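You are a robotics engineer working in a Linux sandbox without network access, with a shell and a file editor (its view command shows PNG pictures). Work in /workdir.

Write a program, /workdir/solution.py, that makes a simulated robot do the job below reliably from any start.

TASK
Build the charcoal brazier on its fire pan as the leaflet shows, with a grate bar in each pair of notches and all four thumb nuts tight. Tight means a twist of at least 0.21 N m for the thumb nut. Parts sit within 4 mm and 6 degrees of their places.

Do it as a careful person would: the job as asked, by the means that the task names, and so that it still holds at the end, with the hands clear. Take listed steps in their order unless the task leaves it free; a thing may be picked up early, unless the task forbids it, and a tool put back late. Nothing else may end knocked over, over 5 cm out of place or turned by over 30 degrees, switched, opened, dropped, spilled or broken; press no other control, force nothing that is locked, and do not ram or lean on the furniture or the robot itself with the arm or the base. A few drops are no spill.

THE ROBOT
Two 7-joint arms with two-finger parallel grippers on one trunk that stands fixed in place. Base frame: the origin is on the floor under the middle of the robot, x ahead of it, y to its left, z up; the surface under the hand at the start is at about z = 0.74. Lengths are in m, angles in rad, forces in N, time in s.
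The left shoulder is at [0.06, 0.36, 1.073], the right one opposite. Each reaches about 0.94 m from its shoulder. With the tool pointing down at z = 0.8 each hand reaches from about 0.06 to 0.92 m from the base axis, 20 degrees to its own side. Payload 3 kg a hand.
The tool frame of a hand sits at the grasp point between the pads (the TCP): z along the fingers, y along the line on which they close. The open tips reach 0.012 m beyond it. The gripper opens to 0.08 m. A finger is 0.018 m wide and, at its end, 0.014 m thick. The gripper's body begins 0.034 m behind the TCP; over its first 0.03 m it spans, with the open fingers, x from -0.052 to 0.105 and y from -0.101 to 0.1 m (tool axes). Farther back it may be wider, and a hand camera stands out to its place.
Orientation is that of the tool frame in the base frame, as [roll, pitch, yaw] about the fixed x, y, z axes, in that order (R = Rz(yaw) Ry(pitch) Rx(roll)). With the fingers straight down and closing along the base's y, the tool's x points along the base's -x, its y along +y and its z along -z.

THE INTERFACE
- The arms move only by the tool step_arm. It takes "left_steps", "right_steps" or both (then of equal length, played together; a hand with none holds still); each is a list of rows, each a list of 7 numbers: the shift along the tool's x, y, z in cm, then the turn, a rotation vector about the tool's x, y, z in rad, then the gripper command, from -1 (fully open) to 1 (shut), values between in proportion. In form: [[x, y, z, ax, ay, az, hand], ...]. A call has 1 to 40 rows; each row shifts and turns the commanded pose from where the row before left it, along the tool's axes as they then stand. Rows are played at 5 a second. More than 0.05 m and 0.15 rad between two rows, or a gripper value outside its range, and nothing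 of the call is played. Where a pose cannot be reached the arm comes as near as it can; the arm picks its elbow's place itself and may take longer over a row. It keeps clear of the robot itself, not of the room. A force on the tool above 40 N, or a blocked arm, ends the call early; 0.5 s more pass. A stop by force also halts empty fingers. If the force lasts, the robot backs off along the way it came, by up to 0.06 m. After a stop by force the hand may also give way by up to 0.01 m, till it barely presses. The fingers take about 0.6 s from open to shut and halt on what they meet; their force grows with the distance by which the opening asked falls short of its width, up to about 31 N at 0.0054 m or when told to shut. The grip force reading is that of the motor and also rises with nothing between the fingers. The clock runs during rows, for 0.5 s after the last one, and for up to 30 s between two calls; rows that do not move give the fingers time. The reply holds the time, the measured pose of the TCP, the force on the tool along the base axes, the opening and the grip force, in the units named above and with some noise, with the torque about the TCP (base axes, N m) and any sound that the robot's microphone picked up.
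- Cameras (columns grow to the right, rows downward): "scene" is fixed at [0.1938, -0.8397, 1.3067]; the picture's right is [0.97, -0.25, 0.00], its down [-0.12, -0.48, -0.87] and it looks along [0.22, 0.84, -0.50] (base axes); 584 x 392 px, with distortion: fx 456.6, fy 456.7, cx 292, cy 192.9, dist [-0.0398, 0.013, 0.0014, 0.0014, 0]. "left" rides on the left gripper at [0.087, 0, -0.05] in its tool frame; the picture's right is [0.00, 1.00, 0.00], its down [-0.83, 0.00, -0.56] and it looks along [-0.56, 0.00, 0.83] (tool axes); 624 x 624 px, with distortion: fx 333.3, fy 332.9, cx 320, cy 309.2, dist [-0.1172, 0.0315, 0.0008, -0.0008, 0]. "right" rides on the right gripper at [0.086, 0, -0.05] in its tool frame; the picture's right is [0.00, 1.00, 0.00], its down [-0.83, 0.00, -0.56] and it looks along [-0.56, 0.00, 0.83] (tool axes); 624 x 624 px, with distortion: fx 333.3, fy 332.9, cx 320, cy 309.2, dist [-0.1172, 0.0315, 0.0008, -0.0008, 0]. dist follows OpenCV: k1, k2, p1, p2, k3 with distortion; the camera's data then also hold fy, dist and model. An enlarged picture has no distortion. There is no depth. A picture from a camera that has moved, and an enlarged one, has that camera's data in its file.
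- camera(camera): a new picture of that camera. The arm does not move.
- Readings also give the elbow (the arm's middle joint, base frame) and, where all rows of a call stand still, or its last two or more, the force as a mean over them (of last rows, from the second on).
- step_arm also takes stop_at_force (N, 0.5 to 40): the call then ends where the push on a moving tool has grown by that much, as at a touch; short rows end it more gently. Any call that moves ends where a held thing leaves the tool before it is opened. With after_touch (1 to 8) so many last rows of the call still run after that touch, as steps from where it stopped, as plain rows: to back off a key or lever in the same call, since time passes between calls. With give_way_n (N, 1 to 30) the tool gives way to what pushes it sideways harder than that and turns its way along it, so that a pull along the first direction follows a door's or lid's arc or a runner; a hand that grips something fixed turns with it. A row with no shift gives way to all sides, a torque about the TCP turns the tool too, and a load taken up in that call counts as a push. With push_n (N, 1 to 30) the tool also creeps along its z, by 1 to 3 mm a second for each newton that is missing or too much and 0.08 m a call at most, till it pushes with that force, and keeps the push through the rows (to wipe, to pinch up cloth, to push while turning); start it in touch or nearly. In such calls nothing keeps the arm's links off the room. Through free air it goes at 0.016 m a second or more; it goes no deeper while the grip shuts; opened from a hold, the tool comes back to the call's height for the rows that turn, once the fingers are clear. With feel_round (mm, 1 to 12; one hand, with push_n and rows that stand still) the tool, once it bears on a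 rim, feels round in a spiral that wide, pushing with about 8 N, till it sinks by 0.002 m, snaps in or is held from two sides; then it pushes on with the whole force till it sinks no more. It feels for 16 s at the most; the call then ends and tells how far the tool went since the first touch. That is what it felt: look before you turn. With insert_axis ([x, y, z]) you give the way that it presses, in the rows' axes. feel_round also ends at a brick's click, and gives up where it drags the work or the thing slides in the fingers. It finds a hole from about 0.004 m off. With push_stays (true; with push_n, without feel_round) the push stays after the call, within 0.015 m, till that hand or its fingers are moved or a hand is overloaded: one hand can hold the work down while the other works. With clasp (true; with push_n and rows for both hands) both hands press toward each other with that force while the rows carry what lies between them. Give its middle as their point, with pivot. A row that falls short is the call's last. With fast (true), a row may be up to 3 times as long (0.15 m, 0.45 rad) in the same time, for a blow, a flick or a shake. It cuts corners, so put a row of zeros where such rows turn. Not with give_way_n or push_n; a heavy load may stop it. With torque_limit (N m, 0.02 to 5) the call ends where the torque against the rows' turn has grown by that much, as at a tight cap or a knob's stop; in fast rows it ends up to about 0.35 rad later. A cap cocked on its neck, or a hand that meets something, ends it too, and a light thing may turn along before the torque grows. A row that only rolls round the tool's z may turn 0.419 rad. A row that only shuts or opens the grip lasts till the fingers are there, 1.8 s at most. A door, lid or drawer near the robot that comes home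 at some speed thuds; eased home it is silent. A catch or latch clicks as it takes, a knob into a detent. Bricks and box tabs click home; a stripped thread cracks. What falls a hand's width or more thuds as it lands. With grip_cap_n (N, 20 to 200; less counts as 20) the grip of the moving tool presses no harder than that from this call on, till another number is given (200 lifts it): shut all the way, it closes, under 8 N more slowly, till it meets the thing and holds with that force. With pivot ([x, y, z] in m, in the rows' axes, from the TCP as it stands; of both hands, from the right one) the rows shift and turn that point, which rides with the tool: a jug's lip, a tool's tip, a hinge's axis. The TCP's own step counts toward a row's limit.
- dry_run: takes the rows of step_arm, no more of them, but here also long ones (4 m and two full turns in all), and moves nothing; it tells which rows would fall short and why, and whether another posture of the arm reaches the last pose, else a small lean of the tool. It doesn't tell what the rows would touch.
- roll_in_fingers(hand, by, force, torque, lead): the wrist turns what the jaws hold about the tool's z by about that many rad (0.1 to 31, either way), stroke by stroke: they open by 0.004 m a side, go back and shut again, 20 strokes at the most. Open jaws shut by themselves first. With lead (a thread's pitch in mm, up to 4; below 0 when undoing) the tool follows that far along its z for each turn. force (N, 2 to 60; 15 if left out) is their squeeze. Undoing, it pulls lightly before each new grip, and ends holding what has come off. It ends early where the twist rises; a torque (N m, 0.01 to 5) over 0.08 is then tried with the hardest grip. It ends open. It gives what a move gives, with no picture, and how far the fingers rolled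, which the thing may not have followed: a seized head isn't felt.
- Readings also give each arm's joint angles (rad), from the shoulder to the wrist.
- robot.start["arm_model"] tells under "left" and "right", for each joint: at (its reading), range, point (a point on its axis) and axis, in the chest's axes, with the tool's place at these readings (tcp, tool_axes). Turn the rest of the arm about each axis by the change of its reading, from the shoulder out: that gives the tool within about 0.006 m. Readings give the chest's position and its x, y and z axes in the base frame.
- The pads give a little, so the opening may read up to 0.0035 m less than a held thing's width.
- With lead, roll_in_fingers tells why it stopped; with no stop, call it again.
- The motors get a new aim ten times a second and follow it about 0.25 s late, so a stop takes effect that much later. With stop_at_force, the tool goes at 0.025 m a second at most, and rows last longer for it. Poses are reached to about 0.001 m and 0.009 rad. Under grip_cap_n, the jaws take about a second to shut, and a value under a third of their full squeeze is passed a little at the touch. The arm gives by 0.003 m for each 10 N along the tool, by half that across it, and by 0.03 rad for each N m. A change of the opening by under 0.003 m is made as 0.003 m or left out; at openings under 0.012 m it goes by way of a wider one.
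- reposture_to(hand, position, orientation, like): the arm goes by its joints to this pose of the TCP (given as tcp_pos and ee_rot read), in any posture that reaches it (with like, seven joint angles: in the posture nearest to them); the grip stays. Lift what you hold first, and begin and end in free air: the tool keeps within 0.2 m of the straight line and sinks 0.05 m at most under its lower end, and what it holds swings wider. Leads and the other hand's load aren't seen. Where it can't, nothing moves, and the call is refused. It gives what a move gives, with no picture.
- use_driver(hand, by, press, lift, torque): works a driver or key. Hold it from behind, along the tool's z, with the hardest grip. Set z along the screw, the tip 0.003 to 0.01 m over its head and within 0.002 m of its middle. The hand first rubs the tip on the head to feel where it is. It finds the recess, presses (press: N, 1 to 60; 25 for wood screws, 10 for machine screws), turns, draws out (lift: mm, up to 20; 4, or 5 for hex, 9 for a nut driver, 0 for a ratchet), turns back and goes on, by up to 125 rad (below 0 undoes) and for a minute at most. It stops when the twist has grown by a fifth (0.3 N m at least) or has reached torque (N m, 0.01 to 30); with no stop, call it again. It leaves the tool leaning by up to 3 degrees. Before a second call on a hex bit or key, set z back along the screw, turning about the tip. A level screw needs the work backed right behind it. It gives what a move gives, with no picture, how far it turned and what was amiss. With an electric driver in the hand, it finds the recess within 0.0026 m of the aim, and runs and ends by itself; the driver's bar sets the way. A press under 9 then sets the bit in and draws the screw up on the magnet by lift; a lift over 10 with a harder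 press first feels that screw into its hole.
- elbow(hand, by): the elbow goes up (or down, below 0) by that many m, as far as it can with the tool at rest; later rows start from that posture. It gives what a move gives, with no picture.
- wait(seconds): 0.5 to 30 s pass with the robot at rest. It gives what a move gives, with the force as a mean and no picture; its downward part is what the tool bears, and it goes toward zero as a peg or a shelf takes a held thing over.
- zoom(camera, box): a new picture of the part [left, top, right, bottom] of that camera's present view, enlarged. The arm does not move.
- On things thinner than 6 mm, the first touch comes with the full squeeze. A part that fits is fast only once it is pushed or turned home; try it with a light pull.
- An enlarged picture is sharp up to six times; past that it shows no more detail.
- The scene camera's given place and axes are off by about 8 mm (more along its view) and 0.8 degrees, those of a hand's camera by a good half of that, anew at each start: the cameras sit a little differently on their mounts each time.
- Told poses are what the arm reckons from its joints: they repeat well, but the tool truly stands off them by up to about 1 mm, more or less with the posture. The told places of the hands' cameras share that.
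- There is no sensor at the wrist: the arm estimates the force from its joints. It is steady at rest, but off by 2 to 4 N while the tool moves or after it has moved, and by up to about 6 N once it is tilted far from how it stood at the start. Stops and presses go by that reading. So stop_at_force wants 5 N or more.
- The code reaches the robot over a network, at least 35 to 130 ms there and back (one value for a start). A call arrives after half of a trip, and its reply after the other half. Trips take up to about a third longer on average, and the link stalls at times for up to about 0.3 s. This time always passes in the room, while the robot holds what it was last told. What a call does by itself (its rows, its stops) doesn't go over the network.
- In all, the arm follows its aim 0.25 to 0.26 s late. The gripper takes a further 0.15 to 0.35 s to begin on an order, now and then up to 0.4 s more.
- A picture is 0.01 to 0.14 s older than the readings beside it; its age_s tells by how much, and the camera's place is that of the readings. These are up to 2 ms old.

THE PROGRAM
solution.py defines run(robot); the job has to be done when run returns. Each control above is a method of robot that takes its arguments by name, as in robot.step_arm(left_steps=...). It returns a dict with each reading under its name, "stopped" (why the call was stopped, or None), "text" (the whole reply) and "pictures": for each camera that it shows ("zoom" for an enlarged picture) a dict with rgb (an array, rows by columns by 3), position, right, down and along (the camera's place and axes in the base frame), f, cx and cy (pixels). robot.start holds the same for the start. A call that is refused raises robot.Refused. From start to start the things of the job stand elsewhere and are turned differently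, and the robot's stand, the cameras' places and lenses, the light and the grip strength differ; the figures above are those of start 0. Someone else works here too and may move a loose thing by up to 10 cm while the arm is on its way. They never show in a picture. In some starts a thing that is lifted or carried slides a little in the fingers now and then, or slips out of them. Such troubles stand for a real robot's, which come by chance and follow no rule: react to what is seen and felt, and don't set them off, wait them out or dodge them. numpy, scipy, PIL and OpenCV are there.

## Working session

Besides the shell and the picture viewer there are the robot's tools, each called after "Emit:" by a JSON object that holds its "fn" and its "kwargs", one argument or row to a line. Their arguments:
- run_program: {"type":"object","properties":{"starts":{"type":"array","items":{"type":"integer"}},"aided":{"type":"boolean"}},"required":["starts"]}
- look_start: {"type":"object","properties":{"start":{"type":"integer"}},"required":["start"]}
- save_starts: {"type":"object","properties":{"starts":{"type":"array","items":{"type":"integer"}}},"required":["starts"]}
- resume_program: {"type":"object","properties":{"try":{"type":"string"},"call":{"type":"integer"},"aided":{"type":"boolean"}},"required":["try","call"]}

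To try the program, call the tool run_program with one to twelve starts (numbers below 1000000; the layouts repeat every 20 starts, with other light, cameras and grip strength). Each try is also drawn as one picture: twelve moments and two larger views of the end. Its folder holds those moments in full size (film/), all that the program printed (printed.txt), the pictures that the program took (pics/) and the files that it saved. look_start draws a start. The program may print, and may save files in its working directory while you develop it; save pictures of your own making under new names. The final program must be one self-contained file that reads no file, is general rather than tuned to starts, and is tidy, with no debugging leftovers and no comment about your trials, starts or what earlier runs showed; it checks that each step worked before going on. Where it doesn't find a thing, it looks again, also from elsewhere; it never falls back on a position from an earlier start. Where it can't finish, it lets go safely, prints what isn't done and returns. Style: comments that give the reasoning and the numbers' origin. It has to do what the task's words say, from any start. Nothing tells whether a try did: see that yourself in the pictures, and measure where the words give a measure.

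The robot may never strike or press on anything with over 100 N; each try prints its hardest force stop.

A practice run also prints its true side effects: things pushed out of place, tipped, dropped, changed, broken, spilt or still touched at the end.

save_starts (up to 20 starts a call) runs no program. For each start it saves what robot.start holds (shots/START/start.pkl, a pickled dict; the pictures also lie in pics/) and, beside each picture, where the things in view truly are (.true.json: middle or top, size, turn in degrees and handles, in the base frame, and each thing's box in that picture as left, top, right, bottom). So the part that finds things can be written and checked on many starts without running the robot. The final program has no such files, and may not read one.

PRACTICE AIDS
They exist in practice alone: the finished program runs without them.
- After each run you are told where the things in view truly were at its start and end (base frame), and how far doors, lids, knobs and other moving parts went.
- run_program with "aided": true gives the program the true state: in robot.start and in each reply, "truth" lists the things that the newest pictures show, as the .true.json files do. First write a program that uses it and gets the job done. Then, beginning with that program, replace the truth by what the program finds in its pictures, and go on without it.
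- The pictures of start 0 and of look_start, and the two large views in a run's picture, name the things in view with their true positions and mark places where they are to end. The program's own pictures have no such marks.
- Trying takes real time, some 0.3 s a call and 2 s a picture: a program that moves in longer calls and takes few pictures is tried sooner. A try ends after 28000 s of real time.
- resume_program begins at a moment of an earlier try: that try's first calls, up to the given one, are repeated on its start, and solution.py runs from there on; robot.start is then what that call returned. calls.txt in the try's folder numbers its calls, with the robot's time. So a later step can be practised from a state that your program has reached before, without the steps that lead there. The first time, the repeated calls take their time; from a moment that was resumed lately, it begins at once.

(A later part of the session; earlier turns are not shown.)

```bash
cd /workdir && cat src/d_find.py src/e_bench.py src/y_run.py
```

```text
# ---------------------------------------------------------------- finding things

BENCH = (0.15, -0.68), (0.92, 0.75)  # the part of the table that the arms can work on
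SEEN = 0.5  # true parts score 0.6 to 0.9, chance matches up to 0.4
FAINT = 0.35  # the same limit for large outlines, which chance matches far worse


def tint_error(views, thing):
    """How far the colour along a thing's middle line is from its kind's."""
    points = apply(thing.T, np.linspace(-0.8, 0.8, 30)[:, None] * [thing.shape.half[0], 0, 0])
    colours = [sample(view.rgb, view.project(points)[None])[0][view.shows(points)] for view in views]
    colours = np.log(np.vstack(colours) + 5.0)
    if len(colours) == 0:
        return 0.0
    return np.linalg.norm(np.median(colours[:, [0, 2]] - colours[:, [1]], axis=0) - thing.shape.tint)


def search(views, shape, stance, screens):
    """The likeliest places, with their scores, of a thing that rests as stance says (its pose
    at x = y = yaw = 0). Its top outline proposes places, a fit of all its edges judges them."""
    edges = moved(shape.edges, stance)
    level = edges[np.abs(edges[:, 5]) < 0.1]
    top = np.median(level[level[:, 2] > level[:, 2].max() - 3.5 * MM, 2])
    outline = level[np.abs(level[:, 2] - top) < MM]
    half = np.abs(outline[:, :2]).max(axis=0)
    pixel = 1.5 * MM if half.max() < 0.06 else 2 * MM
    turn = 1.3 * pixel / half.max()
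    yaws = np.arange(0, shape.period, turn) if shape.period else [0]
    found = []
    # There are four of a kind at the most; three times as many proposals allow for chance matches.
    for x, y, yaw in Plan(views, top, *BENCH, pixel).matches(outline, yaws, 13, np.maximum(half / 2, 4 * MM)):
        place = pose(x, y, 0, yaw)
        freedom = [max(2 * MM, half[0] / 15), 2 * MM, 0, 0, 0, turn if shape.period else 0]
        T, mark = fit(views, shape, place @ stance, freedom, screens, about=place, step=1.5 * MM)
        thing = Thing(shape, T)
        if shape.tint is not None:
            # Sun and sky shift a tint by up to 0.15; a shadow on the yellow table is 0.3 off grey.
            mark -= max(0, tint_error(views, thing) - 0.15)
        if not any(screen.touches(thing, -3 * MM) for screen in screens):
            found.append((mark, thing))
    kept = []
    for mark, thing in sorted(found, key=lambda pair: -pair[0]):
        if not any(thing.touches(other, 2 * MM) for _, other in kept):
            kept.append((mark, thing))
    return kept


def fit_held(views, shape, T, slide):
    """Fit a part in the fingers, given its expected pose in the hand's frame. The fingers centre it
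    across to within the calibration's 1.5 mm; along them it may have slid or pivoted by slide."""
    hand = views[0].hand
    T = hand @ T
    if shape.end is None:
        T, _ = fit(views, shape, T, [slide, 1.5 * MM, slide, 0, 0, 0], about=hand, step=0.6 * MM)
        if slide > 3 * MM:
            T, _ = fit(views, shape, T, [slide, 0, slide, 0, slide / 0.04, 0], about=hand, step=0.6 * MM)
        freedom = [MM / 4, MM / 4, MM / 4, 0.005, 0.005, 0.005 if shape.period else 0]
        T, mark = fit(views, shape, T, freedom, about=hand, step=0.5 * MM)
        return inv(hand) @ T, mark
    # The long edges of the top tell all but the place along them. The end under the camera tells
    # that, and is fitted by itself so as not to be outvoted.
    lengthwise = shape.edges[np.abs(shape.edges[:, 3]) > 0.999]
    ridge = shape.with_edges(lengthwise[np.isclose(lengthwise[:, 2], np.median(lengthwise[lengthwise[:, 2] > 0, 2]))])
    T, _ = fit(views, ridge, T, [0, 1.5 * MM, slide, 0, 0, 0.01], about=hand, step=0.4 * MM)
    T, side_mark = fit(views, ridge, T, [0, MM / 4, slide, 0, slide / 0.05, 0.003], about=hand, step=0.3 * MM)
    T, end_mark = fit(views, shape.with_edges(shape.end), T, [slide + 2 * MM, 0, 0, 0, 0, 0], step=0.3 * MM)
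    return inv(hand) @ T, min(side_mark, end_mark)


# A part rests on the table or, if it was dropped, maybe on the pan or the rack, on the walls and the grate, or on a rail.
LEVELS = np.array([0, 23, 108.5, 122]) * MM


def cloud(things):
    return np.vstack([np.zeros((0, 3))] + [apply(thing.T, thing.shape.skin) for thing in things])


def room(boxes, T, points):
    """The least distance between boxes at a pose and a cloud of points, up to 40 mm."""
    points = apply(inv(T), points)
    near = points[box_distance(points, np.array([np.min(boxes, axis=(0, 1)), np.max(boxes, axis=(0, 1))])) < 0.04]
    return min(box_distance(near, bounds).min(initial=0.04) for bounds in boxes)


class Bench:
    """What is known to stand where."""

    def __init__(self):
        self.pan = self.leaflet = self.rack = None
        self.loose = []
        self.built = []  # with their poses in the pan's frame
        self.slots = list(SLOTS)  # those whose plate is not built in yet
        self.misses = []  # each reach that was in vain: the arm, the hand's pose and where the part was thought to be
        self.forgiven = 0  # so many of the first of them count against their own pose only
        self.ground = np.zeros((0, 2))  # two corners of the stretch of table on which things were seen to stand

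    def brazier(self, finished=False):
        parts = PLACES if finished else self.built
        return [self.pan] + studs_of(self.pan) + [Thing(part.shape, self.pan.T @ part.T) for part in parts]

    def fixtures(self, finished=False):
        return (self.brazier(finished) if self.pan else []) + list(filter(None, (self.leaflet, self.rack)))

    def things(self, but=None, finished=False):
        return self.fixtures(finished) + [thing for thing in self.loose if thing is not but]

    def obstacles(self, part):
        """What could be in the way of a hand at a part: all else that stands higher than its underside."""
        points = cloud(self.things(but=part))
        return points[points[:, 2] > part.at[2] - part.shape.half[2] + 2 * MM]

    def missing(self, kind):
        """How many parts of a kind are neither built in nor found."""
        return sum(place.shape is kind for place in PLACES) - sum(part.shape.kind is kind for part in self.built + self.loose)

    def misses_at(self, thing):
        return sum(np.linalg.norm(thing.at - at) < 0.02 for _, _, at in self.misses)

    def doubt(self, arm, T):
        """How often an arm has reached in vain with its wrist there; it counts twice if the hand was turned alike.
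        What a folded arm reaches depends on the way it came, so one miss speaks against all such poses."""
        gaps = [apart(T @ WRIST, hand @ WRIST) for who, hand, _ in self.misses if who is arm]
        count = sum(1 + (angle < 0.2) for distance, angle in gaps if distance < 0.015)
        if not arm.fold(T):
            return count
        return 2 * count + 3 * any(who is arm and arm.fold(hand) for who, hand, _ in self.misses[self.forgiven:])

    def forgive(self):
        """When no way is left, what has failed before may yet be the only one: first the poses like it, then itself."""
        if self.forgiven == len(self.misses):
            self.misses.clear()
        self.forgiven = len(self.misses)

    def bears(self, thing):
        """Whether the table is known to reach under the middle half of a thing, so that it cannot fall off."""
        points = apply(thing.T, thing.shape.skin / 2)[:, :2]
        return np.all((points > self.ground[0] - 0.01) & (points < self.ground[1] + 0.01))

    def could_lie(self, thing):
        """Whether a thing that seems to lie above the table rests on something and is not a built part over again."""
        twins = [part for part in self.brazier() if part.shape is thing.shape.kind]
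        return (any(thing.touches(support, 3 * MM) for support in self.fixtures())
                and all(apart(part.T, thing.T)[0] > 0.02 for part in twins))

    def note_built(self, part, origin):
        self.built.append(part)
        if part.shape in (WIND, SIDE):
            emptied = min(self.slots, key=lambda slot: apart(self.rack.T @ slot[1], origin)[0])
            self.slots = [slot for slot in self.slots if slot is not emptied]

    def find_pan(self, views):
        """Find the pan to within some 5 mm; returns whether it was seen. Bare, it shows by its rim. Once parts
        hide that, it is sought together with them near its last place."""
        if self.built:
            whole = group("brazier", [(PAN, np.eye(4))] + [(part.shape, part.T) for part in self.built], np.pi)
            # One wide search would be so coarse as to take one grate bar for the next.
            T, mark = max((fit(views, whole, self.pan.T @ pose(x, y), [0.025, 0.025, 0, 0, 0, 0.25], step=2 * MM)
                           for x, y in itertools.product(np.arange(-2, 3) * 0.04, repeat=2)), key=lambda match: match[1])
        else:
            plan = Plan(views, TABLE_Z + 31 * MM, (0.15, -0.3), (0.8, 0.5), 3 * MM)
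            x, y, yaw = plan.matches(PAN.edges, np.radians(np.arange(-90, 90, 2)), 1, (0.05, 0.05))[0]
            T, mark = fit(views, PAN, pose(x, y, TABLE_Z, yaw), [6 * MM, 6 * MM, 15 * MM, 0, 0, 0.03], step=2 * MM)
        if mark > FAINT:
            self.pan = Thing(PAN, pose(T[0, 3], T[1, 3], TABLE_Z, yaw_of(T)))
        return mark > FAINT

    def find_plates(self, views):
        """The plates that are still in the rack. Full, it shows by their edges; emptier, only faintly and by its
        slots, so then it is sought near its last place, from which it can have been moved by 0.1 m."""
        screens, stack = self.brazier(), group("rack", [(RACK, np.eye(4))] + self.slots, 2 * np.pi)
        racks = [rack for shape in (stack, RACK) for _, rack in search(views, shape, pose(z=TABLE_Z), screens)[:2]]
        if self.rack:
            racks = [self.rack] + [rack for rack in racks if apart(rack.T, self.rack.T)[0] < 0.12]
        T, mark = max((fit(views, stack, rack.T @ turn, [5 * MM, 5 * MM, 0, 0, 0, 0.05], screens, step=1.5 * MM)
                       for rack in racks for turn in turns(RACK)), key=lambda match: match[1], default=(None, 0))
        if mark < FAINT / (2 if self.rack else 1):
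            return []
        self.rack = Thing(RACK, T)
        return [Thing(shape, T @ slot) for shape, slot in self.slots]

    def update(self, views):
        """Find everything but the pan in pictures of the whole table."""
        # The leaflet is read from the robot's side, so it stands somewhere behind the pan.
        foot = pose(self.pan.at[0] + 0.25, self.pan.at[1], TABLE_Z)
        T, mark = fit(views, LEAFLET, foot @ LEAFLET_STANCE, [0.12, 0.22, 0, 0, 0, 0.4], about=foot, step=3 * MM)
        if mark > FAINT:
            self.leaflet = Thing(LEAFLET, T)
        self.loose = self.find_plates(views) if self.slots else []
        # Fallen posts come last, since a bar or a rail with its shadow can pass for one.
        for level, shape in itertools.product(LEVELS, (POST, RAIL, BAR, NUT, UPTURNED, FALLEN)):
            if self.missing(shape.kind):
                found = search(views, shape, pose(z=TABLE_Z + level + shape.half[2]), self.things())
                # A weak match that was reached for in vain was a chance one.
                found = [thing for mark, thing in found
                         if mark > SEEN + 0.05 * min(self.misses_at(thing), 3) and (level == 0 or self.could_lie(thing))]
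                self.loose += found[:self.missing(shape.kind)]
        points = np.vstack([self.ground, cloud(self.loose + [self.pan])[:, :2]])
        self.ground = np.array([points.min(axis=0), points.max(axis=0)])


def run(robot):
    builder = Builder(robot)
    if builder.persist(builder.prepare):
        for place in PLACES:
            if not builder.persist(builder.build_in, place):
                break
    if not builder.persist(builder.withdraw):
        print("Not done: the hand could not be got clear of the table.")
    left = [place.shape.name for place in PLACES[len(builder.bench.built):]]
    if left:
        print("Not done. Still to be built in:", ", ".join(f"{left.count(name)} x {name}" for name in dict.fromkeys(left)))
    else:
        print("The brazier is built and its four nuts are tight.")
```

```bash
cd /workdir && sed -n 1,420p src/f_build.py
```

```text
# ---------------------------------------------------------------- building

class Handling:
    """How a kind of part is taken and set, in mm: its width between the fingers, the grasp point's
    place along and above its middle, and how far above its seat it first meets the brazier."""

    def __init__(self, width, along, above, entry):
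        self.width, self.entry, self.opening = width * MM, entry * MM, (width + 12) * MM
        self.grasp = pose(along * MM, 0, above * MM)

    def holds(self, opening):
        """The pads give, so on the part the opening reads up to 3.5 mm less than its width."""
        return max(self.width - 4 * MM, MM / 2) < opening < self.width + 2 * MM


# Posts and plates are taken 5 mm under their tops, so that the hand stays above the stud tips;
# flat parts with the fingertips some 3 mm above the table, where they would jam. Long parts are taken
# so far off their middle that one end lies under the camera, which can then tell where they sit in the fingers.
HANDLING = {POST: Handling(26, 0, 40, 114), WIND: Handling(2.5, -18, 38, 90), SIDE: Handling(2.5, 2, 38, 90),
            BAR: Handling(10, -35, 7, 14), RAIL: Handling(26, -14, 10.5, 24), NUT: Handling(27.5, 0, 8, 16),
            FALLEN: Handling(26, 0, 3, 0), UPTURNED: Handling(27.5, 0, 8, 16)}
PLATES = WIND, SIDE
# How far off its middle a part can be carried: from about 0.15 N m on, its weight swings it down in the fingers.
LEVER = {BAR: 55 * MM, RAIL: 38 * MM, FALLEN: 30 * MM}
# Leaning 42 degrees toward one end of a fallen post, the hand clears the table both now and when the post stands.
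LEANING = pose(30 * MM, 0, 5.5 * MM, 0, 0.74)
BESIDE = 1.7 * STUD_XY[3]  # this far from the pan's middle a part hangs some 50 mm outside its rim
THREAD = 9 * MM  # a nut drops onto its stud till it stands this high above the rail
NUT_TOP = TABLE_Z + PLACES[-1].at[2] + NUT.half[2]  # when it is tight
PITCH = 1.25 * MM  # of an M8 thread
TWIST = 0.3  # N m; the task's 0.21 and the 0.09 by which the wrist's reading scatters
TRIES = 12  # for each step


def dip(tilt):
    """How much lower the corner of a fingertip comes when the hand is tilted, with 2 mm of width to spare."""
    return (12 * (np.cos(tilt) - 1) + 11 * abs(np.sin(tilt))) * MM


def rough_grasps(shape):
    """Grasps that will do to move a part about, the surest first. Tilted further, the hand would
    meet the part or the table."""
    spots = np.array([0, 0.5, -0.5, 1, -1]) * LEVER[shape] if shape in LEVER else [0]
    return [turn @ pose(along, 0, HANDLING[shape].grasp[2, 3] + dip(tilt), 0, tilt)
            for along in spots for tilt in (0, 0.3, -0.2, 0.55) for turn in turns(shape)]


def presses(shape):
    """The ways to set the fingertips on a lying part so as to drag it, the surest first: (opening, the hand's pose on
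    the part, the steps that the part can make). Pressed in its middle it slides any way; pressed near one end it
    trails, or swings about the other. Fingertips that stand apart keep it from turning; tilted, they bear on their edges."""
    length, top, step = shape.half[0], shape.boxes[0][1, 2], 15 * MM
    moves = {0: [pose(x, y) for x, y in itertools.product((0, step, -step), repeat=2)]}
    for end in (length, -length) if shape.period else ():
        moves[0.8 * end] = [pose(np.copysign(step, end))] + [pose(-end) @ pose(yaw=side * step / end / 2) @ pose(end)
                                                             for side in (1, -1)]
    slants = ((0, 0), (0.3, 0), (-0.3, 0), (0.55, 0), (-0.45, 0), (0, 0.25), (0, -0.25), (0, 0.45), (0, -0.45))
    for (tilt, lean), spot, quarters in itertools.product(slants, moves, (1, 3, 0, 2)):
        opening = max((length - abs(spot)) / 3 if quarters % 2 and not lean else 0, 4 * MM)
        edge = pose(9 * MM * np.sign(tilt), -16 * MM * np.sign(lean), -12 * MM)
        yield opening, pose(spot, 0, top, quarters * np.pi / 2, tilt, lean) @ inv(edge), moves[spot]


def cell(T):
    """A pose on the table, rounded to 8 mm and 0.05 rad."""
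    return tuple(np.round([T[0, 3] / 0.008, T[1, 3] / 0.008, yaw_of(T) / 0.05]))


def spread(start, steps, free):
    """The paths from a pose by such steps over free poses, the shortest first; up to some 0.3 m of them."""
    paths, seen = [[start]], {cell(start)}
    for path in itertools.islice(paths, 400):
        yield path
        for T in [path[-1] @ step for step in steps]:
            if cell(T) not in seen and free(T):
                paths.append(path + [T])
            seen.add(cell(T))


def misplacement(part, place):
    """Distance and angle of a part from its place."""
    turn = yaw_of(inv(place.T) @ part.T)
    spare = turn - wrap(turn, part.shape.period) if part.shape.period else turn
    return apart(place.T @ pose(yaw=spare), part.T)


def sits_well(part, place):
    """The task allows 4 mm and 6 degrees; the rest is left for the measurement's error."""
    if part is None:
        return False
    distance, angle = misplacement(part, place)
    return distance < 3 * MM and angle < np.radians(4)


class Builder:
    def __init__(self, robot):
        self.robot = robot
        self.arms = [Arm(robot, "left"), Arm(robot, "right")]
        self.arm = self.arms[1]  # the one at work
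        self.bench = Bench()
        self.pan_for = {}  # each arm has its own idea of the pan's place, up to 2 mm from the other's
        self.origin = None  # where the part in hand was taken from
        self.glances = itertools.cycle((0, 0.5, -0.5))  # the hand's yaw, another for each survey

    # ------------------------------------------------------------ getting about

    def use(self, arm):
        """Put an arm to work; the other waits at its side. A working arm's elbow drifts round to
        where it costs reach, so it is set right once the upper arm has rolled by 1 rad."""
        if arm is not self.arm:
            self.arm.park()
        if arm is not self.arm or abs(arm.joints[2]) > 1:
            self.arm = arm
            arm.unwind()
        if arm in self.pan_for:
            self.bench.pan.T = self.pan_for[arm]

    def route(self, *stops):
        """Up, across and down: above all parts, wherever they may stand, and 20 mm clear of the leaflet."""
        arm, obstacles = self.arm, cloud(self.bench.things())
        boxes = hand_boxes(arm.opening)
        if arm.held:
            skin = cloud([arm.held])
            boxes.append(np.array([skin.min(axis=0), skin.max(axis=0)]))
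        corners = np.vstack([list(itertools.product(*bounds.T)) for bounds in boxes])
        depth = -min((corners @ T[2, :3]).min() for T in stops)
        for height in np.r_[np.arange(LOW + depth, CRUISE, 0.02), CRUISE]:
            level = [shift(T, [0, 0, max(0, height - T[2, 3])]) for T in stops]
            if all(room(boxes, T, obstacles) > 0.02 for A, B in zip(level, level[1:]) for T in arm.between(A, B, 0.03)):
                break
        return level + [stops[-1]]

    def detours(self, target):
        """Ways that take the held part round the brazier rather than over it, as poses to go by; the best first."""
        arm, pan = self.arm, self.bench.pan
        start, end = (np.r_[apply(T, arm.held.at)[:2], TABLE_Z] for T in (arm.T, target))

        def cost(way):
            # A stretch over the pan counts tenfold; one in front of it, along the table's edge, fourfold.
            legs = [np.linspace(a, b, 40) for a, b in zip((start, *way), (*way, end))]
            weights = [np.select([pan.distance(leg) < 0.01, leg[:, 0] < pan.at[0] - 0.12], [10, 4], 1).mean() for leg in legs]
            return sum(0.02 + np.linalg.norm(leg[-1] - leg[0]) * weight for leg, weight in zip(legs, weights))

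        corners = apply(pan.T, np.c_[np.sign(STUD_XY) * BESIDE, np.zeros(4)])
        ways = sorted((way for count in range(3) for way in itertools.permutations(corners, count)), key=cost)
        return [[shift(target, corner - end) for corner in way] for way in itertools.takewhile(len, ways[:6])]

    def plan(self, *targets):
        """A way that the arm can go through these poses, if need be by the middle of its reach; None if there is none."""
        arm, stops = self.arm, (self.arm.T, *targets)
        # Bars and nuts are what could fall in between the walls, out of the hand's reach.
        detours = self.detours(targets[0]) if arm.held and arm.held.shape.kind in (BAR, NUT) else []
        for via in detours + [[], [pose(0.5, arm.sign * 0.2, 1.0, -arm.sign * 0.8)]]:
            path = [T for start, target in zip(stops, targets) for T in self.route(start, *via, target)]
            if arm.reaches(*path):
                return path
        return None

    def visit(self, target):
        """Go there if the arm can; returns whether it did."""
        path = self.plan(target)
        if path:
            self.arm.move(*path)
        return bool(path)

    def travel(self, target):
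        """Go there; if there is no way from this posture, by way of the home posture."""
        if not self.visit(target):
            self.arm.unwind()
            if not self.visit(target):
                raise Trouble(f"the {self.arm.side} arm finds no way to where it is needed")

    def can_visit(self, arm, *spots):
        obstacles = cloud(self.bench.things())
        if self.bench.doubt(arm, spots[0]) > 2 or any(arm.wrist_room(T, obstacles) < 5 * MM for T in spots):
            return False
        self.use(arm)
        return bool(self.plan(*spots))

    # ------------------------------------------------------------ looking round

    def find_pan(self):
        for x, y in ((0.45, 0.08), (0.5, -0.05), (0.5, 0.2)):
            if self.visit(viewpoint((x, y, TABLE_Z), 0.48, tilt=0.2)) and self.bench.find_pan([self.arm.look()]):
                self.pan_for = {}
                return
        raise Trouble("the fire pan was not found")

    def sight_stud(self, view, index, reach):
        """An enlarged picture of a stud's tip and the tip's pixel in it, or None."""
        stud = studs_of(self.bench.pan)[index]
        if not view.shows(stud.at):
            return None
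        close = self.arm.zoom(view, stud.at, 0.02)
        T, mark = fit([close], STUD, stud.T, [reach, reach, 0, 0, 0, 0], self.bench.brazier()[5:], step=0.4 * MM)
        return (close, index, close.project(T[:3, 3])) if mark > 0.4 else None

    def calibrate(self):
        """Look at the stud tips from far and near and with the hand turned all ways."""
        arm, pan, sightings = self.arm, self.bench.pan, []
        arm.errors = np.zeros(14)
        quarter = -arm.sign * np.pi / 2
        stations = [(None, yaw * quarter, tilt) for yaw, tilt in ((0, 0.35), (1, 0.35), (2, 0.35), (1, -0.1), (0, -0.1))]
        stations += [(index, yaw * quarter, 0) for index, yaw in ((0, 0), (1, 1), (3, 2), (2, 1))]
        for index, yaw, tilt in stations:
            if index is None:
                station = viewpoint(pan.at + [0, 0, STUD_TOP], 0.27, yaw, tilt)
            else:
                station = viewpoint(studs_of(pan)[index].at, 0.14, yaw, tilt, up=0.05)
            if arm.radius(station) < 0.32 or not arm.reaches(station):
                continue
            arm.move(station)
            view = arm.look()
            # The camera's given place may be 16 mm off at this range until two stations have corrected it.
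            seen = [self.sight_stud(view, i, 16 * MM if len(sightings) < 8 else 8 * MM)
                    for i in (range(4) if index is None else [index])]
            sightings += filter(None, seen)
            if sightings:
                misfit = calibrate(arm, pan, sightings)
        if len(sightings) < 12 or np.median(misfit) > 0.6 * MM:
            raise Trouble(f"the {arm.side} camera could not be calibrated")
        self.pan_for[arm] = pan.T

    def overview(self, yaw):
        """Four steep pictures that cover the arm's half of the table."""
        arm = self.arm
        arm.asked = OPEN
        return [arm.look() for x, y in ((0.66, 0.15), (0.43, 0.15), (0.43, 0.45), (0.66, 0.45))
                if self.visit(pose(x, 0.06 + arm.sign * y, CRUISE, yaw, 0.33))]

    def prepare(self, again):
        """Find the pan, calibrate both cameras on it and find the parts."""
        if again:
            self.free_hand()
        self.use(self.arms[0])
        self.find_pan()
        views, yaw = [], next(self.glances)
        for arm in self.arms:
            self.use(arm)
            self.calibrate()
            views += self.overview(yaw)
        self.bench.update(views)

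    def survey(self):
        views, yaw = [], next(self.glances)
        for arm in sorted(self.arms, key=lambda arm: arm is not self.arm):
            self.use(arm)
            views += self.overview(yaw)
        self.bench.update(views)

    def measure_pan(self, yaw=0.0):
        """The pan is loose, so its studs are sighted anew before each part goes in."""
        arm, pan = self.arm, self.bench.pan
        self.travel(viewpoint(pan.at + [0, 0, STUD_TOP], 0.27, yaw, up=0.28))
        view = arm.look()
        for reach in (4 * MM, 14 * MM):
            sightings = list(filter(None, (self.sight_stud(view, index, reach) for index in range(4))))
            T, agreeing = place_pan(pan, sightings) if sightings else (pan.T, 0)
            if agreeing >= 3:
                pan.T = self.pan_for[arm] = T
                return
        raise Trouble("the fire pan is no longer where it was")

    def close_views(self, part):
        """Enlarged pictures of a part from two of its corners, since a plate seen along its length
        tells little of its ends and its height."""
        arm, shape, views, sides = self.arm, part.shape, [], []
        stations = [(viewpoint(part.at + [0, 0, shape.half[2]], 0.15 + 0.6 * shape.half[0],
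                               yaw_of(part.T) + (side + 0.5) * np.pi / 2, tilt), side, tilt)
                    for side in range(4) for tilt in (0, 0.3)]
        arm.asked = OPEN
        for station, side, _ in sorted(stations, key=lambda entry: arm.strain(entry[0]) + entry[2]):
            if len(views) < 2 and side not in sides and room(hand_boxes(OPEN), station, cloud(self.bench.things())) > 0.02:
                if self.visit(station):
                    views.append(arm.zoom(arm.look(), apply(part.T, shape.edges[:, :3]), 0.015))
                    sides.append(side)
        return views

    def relocate(self, part, reach, views=None):
        """Measure a resting part again, and see which way up a nut lies; without views, from where the hand stands."""
        shape = part.shape
        freedom = [reach, reach, 0, 0, 0, min(0.15, reach / shape.half[0]) if shape.period else 0]
        if not views:
            views = [self.arm.look()]
            if shape.half[0] < 0.05:
                views = [self.arm.zoom(views[0], apply(part.T, shape.edges[:, :3]), reach)]
            if shape in PLATES:
                freedom[0] = 0
        screens, about = self.bench.things(but=part), pose(*part.at, yaw_of(part.T))
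        T, mark, shape = max(((*fit(views, option, part.T, freedom, screens, about), option)
                              for option in ((NUT, UPTURNED) if shape.kind is NUT else (shape,))), key=lambda match: match[1])
        if mark < shape.seen:
            raise Trouble(f"the {part.shape.name} is no longer where it was")
        part.shape, part.T = shape, T

    def measure_held(self):
        """Find out where the part sits in the fingers; returns whether a long one seems to have slid."""
        arm, held, shape = self.arm, self.arm.held, self.arm.held.shape
        view = arm.look()
        expected = pose(held.at[0], 0, held.at[2])
        if shape.end is None:
            spots = [apply(expected, shape.edges[:, :3])]
        else:
            top = held.at[2] + shape.half[2]
            spots = [apply(expected, shape.end[:, :3]), [[-0.03, 0, top], [0.06, 0, top]]]
        views = [arm.zoom(view, apply(view.hand, points), 8 * MM) for points in spots]
        # A wide search meets more chance matches, so it has to be clearly the better one.
        narrow, wide = (fit_held(views, shape, expected, slide) for slide in (2 * MM, 8 * MM))
        T, mark = wide if wide[1] > narrow[1] + 0.12 else narrow
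        if mark < 0.3:
            raise Trouble(f"the {shape.name} sits askew in the fingers")
        slid = False
        if shape.end is not None:
            # The camera judges the near end's height to about 1.2 mm, and a plate's far worse. So a part counts
            # as level, as it was taken, unless it is flat and that end has clearly moved. Lengthwise the
            # camera is about as sure as the place where the part was taken, so a small difference is split.
            along, _, up = (apply(T, shape.end[:, :3]) - apply(expected, shape.end[:, :3])).mean(axis=0)
            slid = abs(up) > 4 * MM
            if shape in PLATES or not slid:
                along -= np.clip(along / 2, -1.5 * MM, 1.5 * MM)
                T = pose(expected[0, 3] + along, T[1, 3], expected[2, 3], yaw_of(T))
        held.T = T
        return slid

    def inspect(self, place):
        """The part that lies at or near a place, in the pan's frame, or None."""
        shape, goal = place.shape, self.bench.pan.T @ place.T
        views = self.close_views(Thing(shape, goal))
        screens = [thing for thing in self.bench.brazier() if apart(thing.T, goal)[0] > 5 * MM]
        if not views:
            raise Trouble(f"the {shape.name}'s place cannot be looked at")
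        turn = min(0.8, 4 * MM / shape.half[0] + (shape is POST)) if shape.period else 0
        fits = [fit(views, shape, goal, [2 * MM, 2 * MM, 2 * MM, 0, 0, turn], screens, step=0.7 * MM)]
        # A part that did not go home stands higher, a long one with one end or with both.
        slope = 12 * MM / shape.half[0] if shape.end is not None else 0
        fits.append(fit(views, shape, shift(goal, [0, 0, 8 * MM]), [4 * MM, 3 * MM, 8 * MM, 0, slope, turn / 2],
                        screens, step=0.7 * MM))
        T, mark = max(fits, key=lambda pair: pair[1])
        T[2, 3] = max(T[2, 3], goal[2, 3])  # nothing can lie lower than its place
        return Thing(shape, inv(self.bench.pan.T) @ T) if mark > 0.4 else None

    # ------------------------------------------------------------ taking and setting

    def take(self, part, grasp):
        arm, how = self.arm, HANDLING[part.shape]
        self.bench.misses.append((arm, part.T @ grasp, part.at))
        if part.shape in PLATES:
            self.relocate(part, 8 * MM, self.close_views(part))
        arm.asked = how.opening
        self.travel(shift(part.T @ grasp, [0, 0, 0.13]))
        self.relocate(part, 8 * MM)
        arm.move(shift(part.T @ grasp, [0, 0, 0.035]), stride=5 * MM, stop_at_force=10)
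        self.relocate(part, 3 * MM)
        arm.approach(arm.levelled(part.T @ grasp), [0.025, 0])
        arm.grip(0)
        if not how.holds(arm.opening):
            arm.grip(how.opening)
            raise Trouble(f"the {part.shape.name} did not come between the fingers")
        arm.held, arm.gripped = Thing(part.shape, inv(arm.T) @ part.T), arm.opening
        self.bench.misses.pop()
        if part in self.bench.loose:
            self.bench.loose.remove(part)
            self.origin = part.T
            arm.rise(0.025, stride=0.01)
        else:
            arm.rise(how.entry + 0.01, stride=5 * MM)

    def lower(self, seat, entry, start=None):
        """Lower the hand to a seat, slowly where the part enters and where it lands; without a start
        from approach, straight down. Returns how far above the seat it came to rest."""
        arm, rows, last = self.arm, [], start
        if start is None:
            last, seat = arm.T, shift(arm.T, [0, 0, seat[2, 3] - arm.T[2, 3]])
        for height, stride in ((entry - 20 * MM, 1.5 * MM), (5 * MM, 4 * MM), (-3 * MM, 1.5 * MM)):
            target = shift(seat, [0, 0, max(height, -3 * MM)])
            if target[2, 3] < last[2, 3]:
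                rows += arm.rows([target], stride, start=last)
                last = target
        arm.play(rows, stop_at_force=7)
        return arm.T[2, 3] - seat[2, 3]

    def feel_home(self, seat, short, near):
        """A bore leaves 0.5 mm of play, so where it has caught on its stud, short of its seat, the hand feels
        round; not near the seat, though, where that would only drag the pan. Returns whether it got there."""
        for _ in range(3):
            if short > near:
                self.arm.play(self.arm.still(5), push_n=8, feel_round=2)
                short = self.lower(seat, 0)
        return short <= near

    def thread_on(self, seat, entry):
        """Bring a post or a nut down over its stud."""
        start = self.arm.approach(seat, entry + np.array([28, 19, 11, 4]) * MM)
        return self.feel_home(seat, self.lower(seat, entry, start), min(6 * MM, entry / 2))

    def probe(self, seat, entry, sag):
        """Lead a long part in by small steps, since 5 N under one end would pivot it in the fingers
        and only readings at rest are that fine. Returns 0 if it went in, else the way along the hand
        (1 or -1) that leads off the end where it landed."""
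        arm = self.arm
        last = arm.approach(seat, entry + sag + np.array([20, 13, 6]) * MM)
        force, torque = arm.force, arm.torque
        for height in np.arange(entry + sag + 4.5 * MM, max(entry - 15 * MM, 4 * MM), -1.5 * MM):
            target = shift(seat, [0, 0, height])
            arm.play(arm.rows([target], 0.01, start=last) + arm.still(2))
            last = target
            # The ends are some 0.11 m from the fingers. In free air the sum below scatters by up to 4 N.
            push, tipping = (arm.force - force) @ seat[:3, :3], (arm.torque - torque) @ seat[:3, 1] / 0.11
            if push[2] + abs(tipping) > 5.5:
                return 1 if push[0] + tipping > 0 else -1
        return 0

    def slot_in(self, seat, entry):
        """Bring a plate, bar or rail down into its seat. Their lead-ins catch an error of about 2 mm,
        so after a landing the next try lies that far to a side."""
        arm, way = self.arm, 0
        sag = 12 * MM if arm.held.shape in PLATES else 0  # of the 17 mm by which the fingers hold it, unseen
        for along, across in ((0, 0), (1, 0), (-1, 0), (0, 1), (0, -1), (2, 0)):
```

```bash
cd /workdir && sed -n 421,830p src/f_build.py
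```

```text
            aim = seat @ pose(way * along * 1.7 * MM, across * 1.3 * MM)
            landed = self.probe(aim, entry, sag)
            if not landed and arm.held.shape is RAIL:
                # The studs thicken below their threads, 8 mm above the rail's seat.
                return self.feel_home(aim, self.lower(aim, 0), 3 * MM)
            if not landed:
                # The force estimate of a moving arm may stop it for nothing, so it is given a second go.
                return any(self.lower(aim, 0) < sag + 5 * MM for _ in range(2))
            way = way or landed
            arm.rise(seat[2, 3] + entry + sag + 20 * MM - arm.T[2, 3], stride=5 * MM)
        return False

    def release(self):
        arm = self.arm
        arm.held = None
        arm.grip(arm.opening + 10 * MM)
        arm.rise(0.06, stride=0.02)

    def set_down(self, T):
        """Set the held part on the table, or a plate back in the rack, by touch."""
        arm, shape = self.arm, self.arm.held.shape
        seat = T @ inv(arm.held.T)
        self.travel(shift(seat, [0, 0, 0.06]))
        # The rack's slots are 14 mm deep; a plate that lands beside its slot is tried a little to each side.
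        for across in (0, 1.5, -1.5, 0) if shape in PLATES else (0,):
            aim = seat @ pose(0, across * MM)
            if self.lower(aim, 0.04, arm.approach(aim, [0.04])) < 8 * MM:
                break
        self.release()
        self.bench.loose.append(Thing(shape, T))

    def grip_anew(self):
        """Stand a plate that has slid or pivoted in the middle of the pan, which levels it, and grip it again as before."""
        arm, shape = self.arm, self.arm.held.shape
        spot = self.bench.pan.T @ pose(z=PAN_FLOOR + shape.half[2], yaw=np.pi / 2)
        seat = min((spot @ turn @ inv(arm.held.T) for turn in turns(shape)), key=arm.strain)
        self.travel(shift(seat, [0, 0, 0.04]))
        self.lower(seat, 0.04)
        arm.play(arm.still(8), push_n=8)
        arm.grip(HANDLING[shape].opening)
        arm.approach(seat, [2 * MM, 0])
        arm.grip(0)
        arm.rise(0.025, stride=0.01)

    def set_in(self, goal):
        """Bring the held part to a pose in the pan's frame; it is still held afterwards."""
        arm, shape = self.arm, self.arm.held.shape
        rest = THREAD if shape is NUT else 0
        entry = HANDLING[shape].entry - rest
        insert = self.thread_on if shape in (POST, NUT) else self.slot_in
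        for again in (False, True):
            if again:
                self.measure_pan(yaw_of(self.bench.pan.T @ goal))
            pan = self.bench.pan.T
            target = pan @ shift(goal, [0, 0, rest])
            hover = shift(target @ inv(arm.held.T), [0, 0, entry + 0.04])
            # A flat part is measured beside or behind the pan, since it stands out best against the table.
            x, y = goal[:2, 3]
            aside = pan[:3, :2] @ ((0, np.sign(y) * BESIDE[1] - y) if y else (BESIDE[0] - x, 0))
            if shape in (POST, *PLATES) or not self.visit(shift(hover, aside)):
                self.travel(hover)
            if (self.measure_held() or again) and shape in PLATES:
                self.grip_anew()
                self.travel(hover)
                self.measure_held()
            seat = target @ inv(arm.held.T)
            if room(hand_boxes(arm.opening)[6:], seat, cloud(self.bench.brazier())) < MM:
                raise Trouble(f"the {shape.name} has slid too far in the fingers")
            self.travel(shift(seat, [0, 0, entry + 0.036]))
            if insert(seat, entry):
                return
            arm.rise(seat[2, 3] + entry + 0.01 - arm.T[2, 3], stride=5 * MM)
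        raise Trouble(f"the {shape.name} does not go into its place")

    def reach_round(self, place, height):
        """Put the open fingers round a post or a nut that is on its stud, that far above its place.
        Returns whether there is room for that."""
        how = HANDLING[place.shape]
        # The room is judged a little higher, since the fingertips come close to a plate or a rail on purpose.
        raised = Thing(place.shape, shift(place.T, [0, 0, max(THREAD, height + 3 * MM)]))
        pan = self.bench.pan.T
        choice = self.choose([Thing(place.shape, pan @ raised.T)], raised)
        if not choice:
            return False
        turn = pose(yaw=yaw_of(inv(pan @ place.T) @ choice[0].T))
        self.measure_pan()
        pick = self.bench.pan.T @ shift(place.T, [0, 0, height]) @ turn @ how.grasp
        self.arm.asked = how.opening + 4 * MM  # so that a twisted post fits in as well
        self.travel(shift(pick, [0, 0, 0.05]))
        self.arm.approach(self.arm.levelled(pick), [0.04, 0.03, 0])
        return True

    # ------------------------------------------------------------ the nuts

    def holds_fast(self):
        """Turn the nut between the fingers with the hardest grip. While it follows, the opening
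        stays that of its flats. Once it takes some 0.4 N m, the fingers ride over its corners,
        and the opening swings by 0.25 mm each way every 30 degrees. It reads in steps of up to
        0.4 mm, so what counts is that it does so twice running and in time."""
        arm, openings = self.arm, []
        arm.move(arm.T @ pose(yaw=0.5))
        arm.grip(0)
        for _ in range(12):
            arm.play([[0, 0, 0, 0, 0, np.radians(5), 1]])
            openings.append(arm.opening)
        arm.grip(HANDLING[NUT].opening)
        first, second = np.fft.rfft(np.reshape(openings, (2, 6)))[:, 1] / 3
        return (first * second.conjugate()).real > (0.16 * MM) ** 2

    def screw_down(self, height):
        """Run down the nut that is between the fingers, that high above the rail, and tighten it."""
        arm, arm.held = self.arm, None
        to_go = 2 * np.pi * (height + MM) / PITCH
        for _ in range(16):
            reply = arm.roll(np.clip(to_go, 4, 31), TWIST)
            to_go -= reply["fingers rolled"]
            # Rolling takes the hand down faster than the nut, and a fingertip that met the rail would drag the brazier.
            arm.rise(NUT_TOP + max(to_go * PITCH / (2 * np.pi) + 2 * MM, 4 * MM) - arm.told[2, 3])
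            if arm.opening < HANDLING[NUT].width or to_go < -20:
                break
            if (reply["stopped"] or to_go < 4) and self.holds_fast():
                return arm.rise(0.04, stride=0.02)
        raise Trouble("the thumb nut does not come tight")

    def turn_over(self):
        """Pass the held nut to the other hand, which takes it from the far side and so has it the other way up.
        The hands meet level and face to face, to one side of the brazier, with their fingers crossed."""
        how, giver = HANDLING[NUT], self.arm
        taker = next(arm for arm in self.arms if arm is not giver)
        y = self.bench.pan.at[1] - np.copysign(0.25, self.bench.pan.at[1])
        for arm, back in ((giver, 0), (taker, 0.1)):
            grasp = pose(0.5, y, CRUISE, 0, arm.sign * np.pi / 4, -arm.sign * np.pi / 2) @ how.grasp
            arm.swing(grasp @ pose(z=back), [0.3, 0, 0.1, 2.4, 1.85, 1.3, (arm.sign - 1) * np.pi / 4])
        taker.grip(how.opening)
        # Far from the pan the calibration is no better than the told poses.
        taker.move(taker.T @ inv(taker.told) @ grasp, stride=0.01)
        taker.grip(0)
        if how.holds(taker.opening):
            taker.held, taker.gripped = Thing(NUT, inv(how.grasp)), taker.opening
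            self.arm, giver.held = taker, None
        idle = taker if self.arm is giver else giver
        idle.grip(how.opening)
        idle.move(idle.T @ pose(z=0.1), stride=0.02)
        idle.park()
        self.arm.unwind()

    # ------------------------------------------------------------ choosing, and making room

    def ways(self, part, place, obstacles):
        """The ways to take a part with room for the hand and to set it in its place: (cost, arm, part,
        its pose, the place in the pan's frame), the last two turned as suits the wrist."""
        how, pan, found = HANDLING[part.shape], self.bench.pan.T, []
        # Folded up close to its foot, an arm has no room to swing the hand round a nut.
        swing = 1.3 if place.shape is NUT else 1
        for arm in self.arms:
            goal = min((place.T @ turn for turn in turns(part.shape)), key=lambda T: arm.strain(pan @ T @ how.grasp))
            for turn in turns(part.shape):
                pick = part.T @ turn @ how.grasp
                strain = max(arm.strain(pick), swing * arm.strain(pan @ goal @ how.grasp))
                gap = room(hand_boxes(how.opening), pick, obstacles) if strain < 1 else 0
                if gap > 2.5 * MM:
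                    cost = strain + 3 * MM / gap + 0.15 * (arm is not self.arm) + 0.15 * self.bench.doubt(arm, pick)
                    found.append((cost, arm, part, part.T @ turn, goal))
        return found

    def choose(self, parts, place):
        """The easiest of these parts and its goal, with the arm for it at work; or None."""
        grasp = HANDLING[place.shape].grasp
        ways = [way for part in parts for way in self.ways(part, place, self.bench.obstacles(part))]
        # A part that was dropped onto the brazier is in the way of the others, so it goes first.
        for _, arm, part, T, goal in sorted(ways, key=lambda way: way[0] - (way[2].at[2] > TABLE_Z + 0.1))[:12]:
            if self.can_visit(arm, T @ grasp, self.bench.pan.T @ goal @ grasp):
                part.T = T
                return part, goal
        return None

    def free_spots(self, part, grasp, stance, suits):
        """Poses on the table, the nearest and easiest first, where the arm can put a part and that suit."""
        arm, half = self.arm, part.shape.half
        # All but a post will still lie there when the walls are up.
        obstacles = cloud(self.bench.things(but=part, finished=part.shape.kind is not POST))
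        spots = [pose(x, y, TABLE_Z, yaw) @ stance for x in np.arange(0.31, 0.72, 0.03)
                 for y in np.arange(*self.bench.ground[:, 1], 0.03) for yaw in np.arange(8) * np.pi / 4]
        for T in sorted(spots, key=lambda T: arm.strain(T @ grasp) + apart(T, part.T)[0]):
            if (arm.strain(T @ grasp) < 0.9 and self.bench.bears(Thing(part.shape, T))
                    and room([np.array([-half, half])], T, obstacles) > 25 * MM
                    and room(hand_boxes(HANDLING[part.shape].opening), T @ grasp, obstacles) > 8 * MM
                    and arm.wrist_room(T @ grasp, obstacles) > 8 * MM and suits(T, obstacles)):
                yield T

    def shunt(self, part, grasps, stance, suits):
        """Move a part by one of the grasps to a spot that suits, where it is to rest as stance says
        (its pose at the origin). Returns whether there was a way."""
        obstacles, boxes = self.bench.obstacles(part), hand_boxes(HANDLING[part.shape].opening)
        grasps = [grasp for grasp in grasps if room(boxes, part.T @ grasp, obstacles) > 4 * MM]
        ways = []
        for arm in sorted(self.arms, key=lambda arm: arm.strain(part.T)):
            folds = [(arm.fold(part.T @ grasp), arm, grasp) for grasp in grasps if arm.strain(part.T @ grasp) < 1.15]
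            ways += sorted(folds, key=lambda way: way[0])[:16]
        for _, arm, grasp in sorted(ways, key=lambda way: way[0]):
            if self.can_visit(arm, part.T @ grasp):
                for spot in itertools.islice(self.free_spots(part, grasp, stance, suits), 8):
                    if self.can_visit(arm, part.T @ grasp, spot @ grasp):
                        self.take(part, grasp)
                        self.set_down(spot)
                        return True
        return False

    def handy(self, part, place, obstacles):
        return any(way[0] < 1.2 for way in self.ways(part, place, obstacles))

    def bring_out(self, part, place):
        """Move a part that is cramped, or out of the fitting arm's reach, to a better spot."""
        return self.shunt(part, rough_grasps(part.shape), pose(z=part.shape.half[2]),
                          lambda T, obstacles: self.handy(Thing(part.shape, T), place, obstacles))

    def stand_up(self, fallen, place):
        """Stand a fallen post on either end; where the leaning hand has no room, lay it down elsewhere first."""
        for turn in turns(FALLEN):
            fallen.T = fallen.T @ turn
            if self.shunt(fallen, [LEANING], pose(z=POST.half[2]) @ inv(TOPPLED),
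                          lambda T, obstacles: self.handy(Thing(POST, T @ TOPPLED), place, obstacles)):
                self.bench.loose[-1] = Thing(POST, self.bench.loose[-1].T @ TOPPLED)
                return True
        leanings = [turn @ LEANING for turn in turns(FALLEN)]
        return self.shunt(fallen, rough_grasps(FALLEN), pose(z=FALLEN.half[2]),
                          lambda T, obstacles: self.has_room(Thing(FALLEN, T), leanings, obstacles, 8 * MM, 0.7))

    def has_room(self, part, grasps, obstacles, gap, strain=1):
        """Whether one of these grasps leaves the hand that gap, and an arm reaches it with that strain."""
        boxes = hand_boxes(HANDLING[part.shape].opening)
        return any(room(boxes, T, obstacles) > gap and any(arm.strain(T) < strain and arm.wrist_room(T, obstacles) > gap
                                                           for arm in self.arms) for T in part.T @ np.array(grasps))

    def drag(self, part):
        """Where a part lies hard by another or right at an arm's foot, the hand cannot get across it.
        Drag it to where it can; returns whether there was a way."""
        shape, obstacles, judged = part.shape, self.bench.obstacles(part), {}
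        gap = min(4 * MM, room(shape.boxes, part.T, obstacles) - MM)

        def graspable(T):
            if cell(T) not in judged:
                judged[cell(T)] = self.has_room(Thing(shape, T), rough_grasps(shape), obstacles, 8 * MM, 0.85)
            return judged[cell(T)]

        ways = [(arm, press, opening, steps) for opening, press, steps in presses(shape)
                for arm in sorted(self.arms, key=lambda arm: arm.strain(part.T @ press))]
        for arm, press, opening, steps in sorted(ways, key=lambda way: way[0].fold(part.T @ way[1])):
            def free(T, arm=arm, opening=opening, press=press):
                return (arm.strain(T @ press) < 1.3 and arm.wrist_room(T @ press, obstacles) > 5 * MM
                        and room(hand_boxes(opening), T @ press, obstacles) > 3 * MM
                        and room(shape.boxes, T, obstacles) > gap and self.bench.bears(Thing(shape, T)))

            paths = spread(part.T, steps, free) if free(part.T) else []
            path = next((path for path in paths if len(path) > 2 and graspable(path[-1])), None)
            if path and self.can_visit(arm, path[0] @ press, path[-1] @ press):
                self.stroke(part, opening, [T @ press for T in path])
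                return True
        return False

    def stroke(self, part, opening, path):
        arm, before = self.arm, part.T
        self.bench.misses.append((arm, path[0], part.at))
        arm.asked = max(opening, 30 * MM)
        self.travel(shift(path[0], [0, 0, 0.1]))
        self.relocate(part, 8 * MM)
        # The arm gives by 3 mm for each 10 N, and under 15 N the pads take a part along.
        path = [arm.levelled(shift(part.T @ inv(before) @ T, [0, 0, -4.5 * MM])) for T in path]
        arm.asked = opening
        # A stroke that is cut short still helps; the survey tells how much.
        arm.play(arm.rows(path, 4 * MM, start=arm.approach(path[0], [0.03, 8 * MM])), stop_at_force=32)
        arm.rise(0.05, stride=0.02)
        self.survey()

    def make_room(self):
        """Move away what the finished walls would keep the hand from."""
        now, then = cloud(self.bench.fixtures()), cloud(self.bench.fixtures(finished=True))
        for part in [part for part in self.bench.loose if part.shape.kind in (BAR, RAIL, NUT) and self.bench.misses_at(part) < 3]:
            plain = [turn @ HANDLING[part.shape].grasp for turn in turns(part.shape)]
            if any(self.has_room(part, grasps, now, gap) and not self.has_room(part, grasps, then, gap)
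                   for grasps in (plain, rough_grasps(part.shape)) for gap in (3 * MM, 6 * MM)):
                self.bring_out(part, next(place for place in PLACES if place.shape is part.shape.kind))

    def pick_for(self, place):
        """Choose a loose part for a place, after moving one to where it can be taken if need be."""
        for _ in range(5):
            parts = [part for part in self.bench.loose if part.shape.kind is place.shape and part.shape is not FALLEN]
            choice = self.choose(parts, place)
            if choice:
                return choice
            fallen = [part for part in self.bench.loose if part.shape is FALLEN]
            if place.shape in PLATES or not (
                    any(self.bring_out(part, place) for part in parts)
                    or any(self.stand_up(part, place) for part in fallen)
                    or any(self.drag(part) for part in parts + fallen)):
                break
        self.bench.forgive()
        raise Trouble(f"no {place.shape.name} was found that can be taken")

    # ------------------------------------------------------------ the job

    def put_back(self):
        """Return the held part to where it came from or, if this arm cannot, to a free spot."""
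        shape, grasp = self.arm.held.shape, inv(self.arm.held.T)
        spots = [self.origin @ turn for turn in turns(shape)]
        if shape not in PLATES:
            spots += itertools.islice(self.free_spots(Thing(shape, self.origin), grasp, pose(z=shape.half[2]),
                                                      lambda T, obstacles: True), 4)
        obstacles, boxes = cloud(self.bench.things()), hand_boxes(HANDLING[shape].opening)
        self.set_down(next((T for T in spots if room(boxes, T @ grasp, obstacles) > 2 * MM and self.plan(T @ grasp)), self.origin))

    def free_hand(self):
        """Let go, draw the hand up out of the work and go home."""
        arm = self.arm
        if arm.held:
            self.put_back()
        if arm.asked == 0:
            arm.grip(arm.opening + 10 * MM)
        arm.rise(LOW + 0.07 - arm.T[2, 3], stride=0.01)
        arm.unwind()

    def recover(self):
        """Get the hand free and find out anew where everything is."""
        arm = self.arm
        self.free_hand()
        try:
            self.measure_pan()
        except Trouble:
            self.find_pan()
            self.measure_pan()
        self.survey()
        self.use(arm)

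    def square_posts(self):
        """Plates and bars may twist the posts on their studs; the shutting fingers turn them back.
        The fingertips take only the top 3 mm of the 4 by which a post stands above the plates."""
        for place in PLACES[:4]:
            for _ in range(3):
                post = self.inspect(place)
                if not post or misplacement(post, place)[1] < np.radians(2.5) or not self.reach_round(place, 14 * MM):
                    break
                self.arm.grip(0)
                self.release()

    def fit_part(self, place, stray):
        """Set a part in its place: the stray one that lies there badly, else a loose one."""
        shape = place.shape
        # Loose posts may stand in the way of this, so it is tried again till the first wall goes up.
        if place in PLACES[:5] and not stray:
            self.make_room()
        if stray and shape is NUT:
            height = max(0, stray.at[2] - place.at[2])
            if not self.reach_round(place, height):
                raise Trouble("the thumb nut cannot be reached on its stud")
            return self.screw_down(height)
        choice = self.choose([Thing(shape, self.bench.pan.T @ stray.T)], place) if stray else self.pick_for(place)
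        if not choice:
            raise Trouble(f"the {shape.name} lies badly and cannot be taken again")
        part, goal = choice
        # The pan is measured with the hand turned as it will be, so that most of the arm's errors cancel.
        self.measure_pan(yaw_of(self.bench.pan.T @ goal))
        self.take(part, HANDLING[shape].grasp)
        if part.shape is UPTURNED:
            self.turn_over()
            raise Trouble("the thumb nut lay upside down")
        self.set_in(goal)
        return self.screw_down(THREAD) if shape is NUT else self.release()

    def build_in(self, place, again):
        found = None
        if again:
            self.recover()
            if place.shape in PLATES:
                self.square_posts()
            found = self.inspect(place)
        if found:
            # The survey may have taken the same part for a loose one.
            middle = apply(self.bench.pan.T, found.at)
            self.bench.loose = [part for part in self.bench.loose if np.linalg.norm(part.at - middle) > 0.02]
        # The first rail hides two of the posts and keeps the fingers off them.
        if place is PLACES[12] and not found:
            self.square_posts()
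        # A nut may look right and yet not be tight.
        if not sits_well(found, place) or place.shape is NUT:
            self.fit_part(place, found)
            found = self.inspect(place)
        if not sits_well(found, place):
            raise Trouble(f"the {place.shape.name} does not sit in its place")
        self.bench.note_built(found, self.origin)

    def withdraw(self, again):
        """Leave the table with empty hands."""
        self.free_hand()
        for arm in self.arms:
            arm.unwind()

    def persist(self, step, *arguments):
        """Do a step, and do it again after a mishap; returns whether it worked out."""
        for attempt in range(TRIES):
            try:
                step(*arguments, again=attempt > 0)
                return True
            except (Trouble, self.robot.Refused) as trouble:
                print(f"Setback: {trouble}.")
        return False
```

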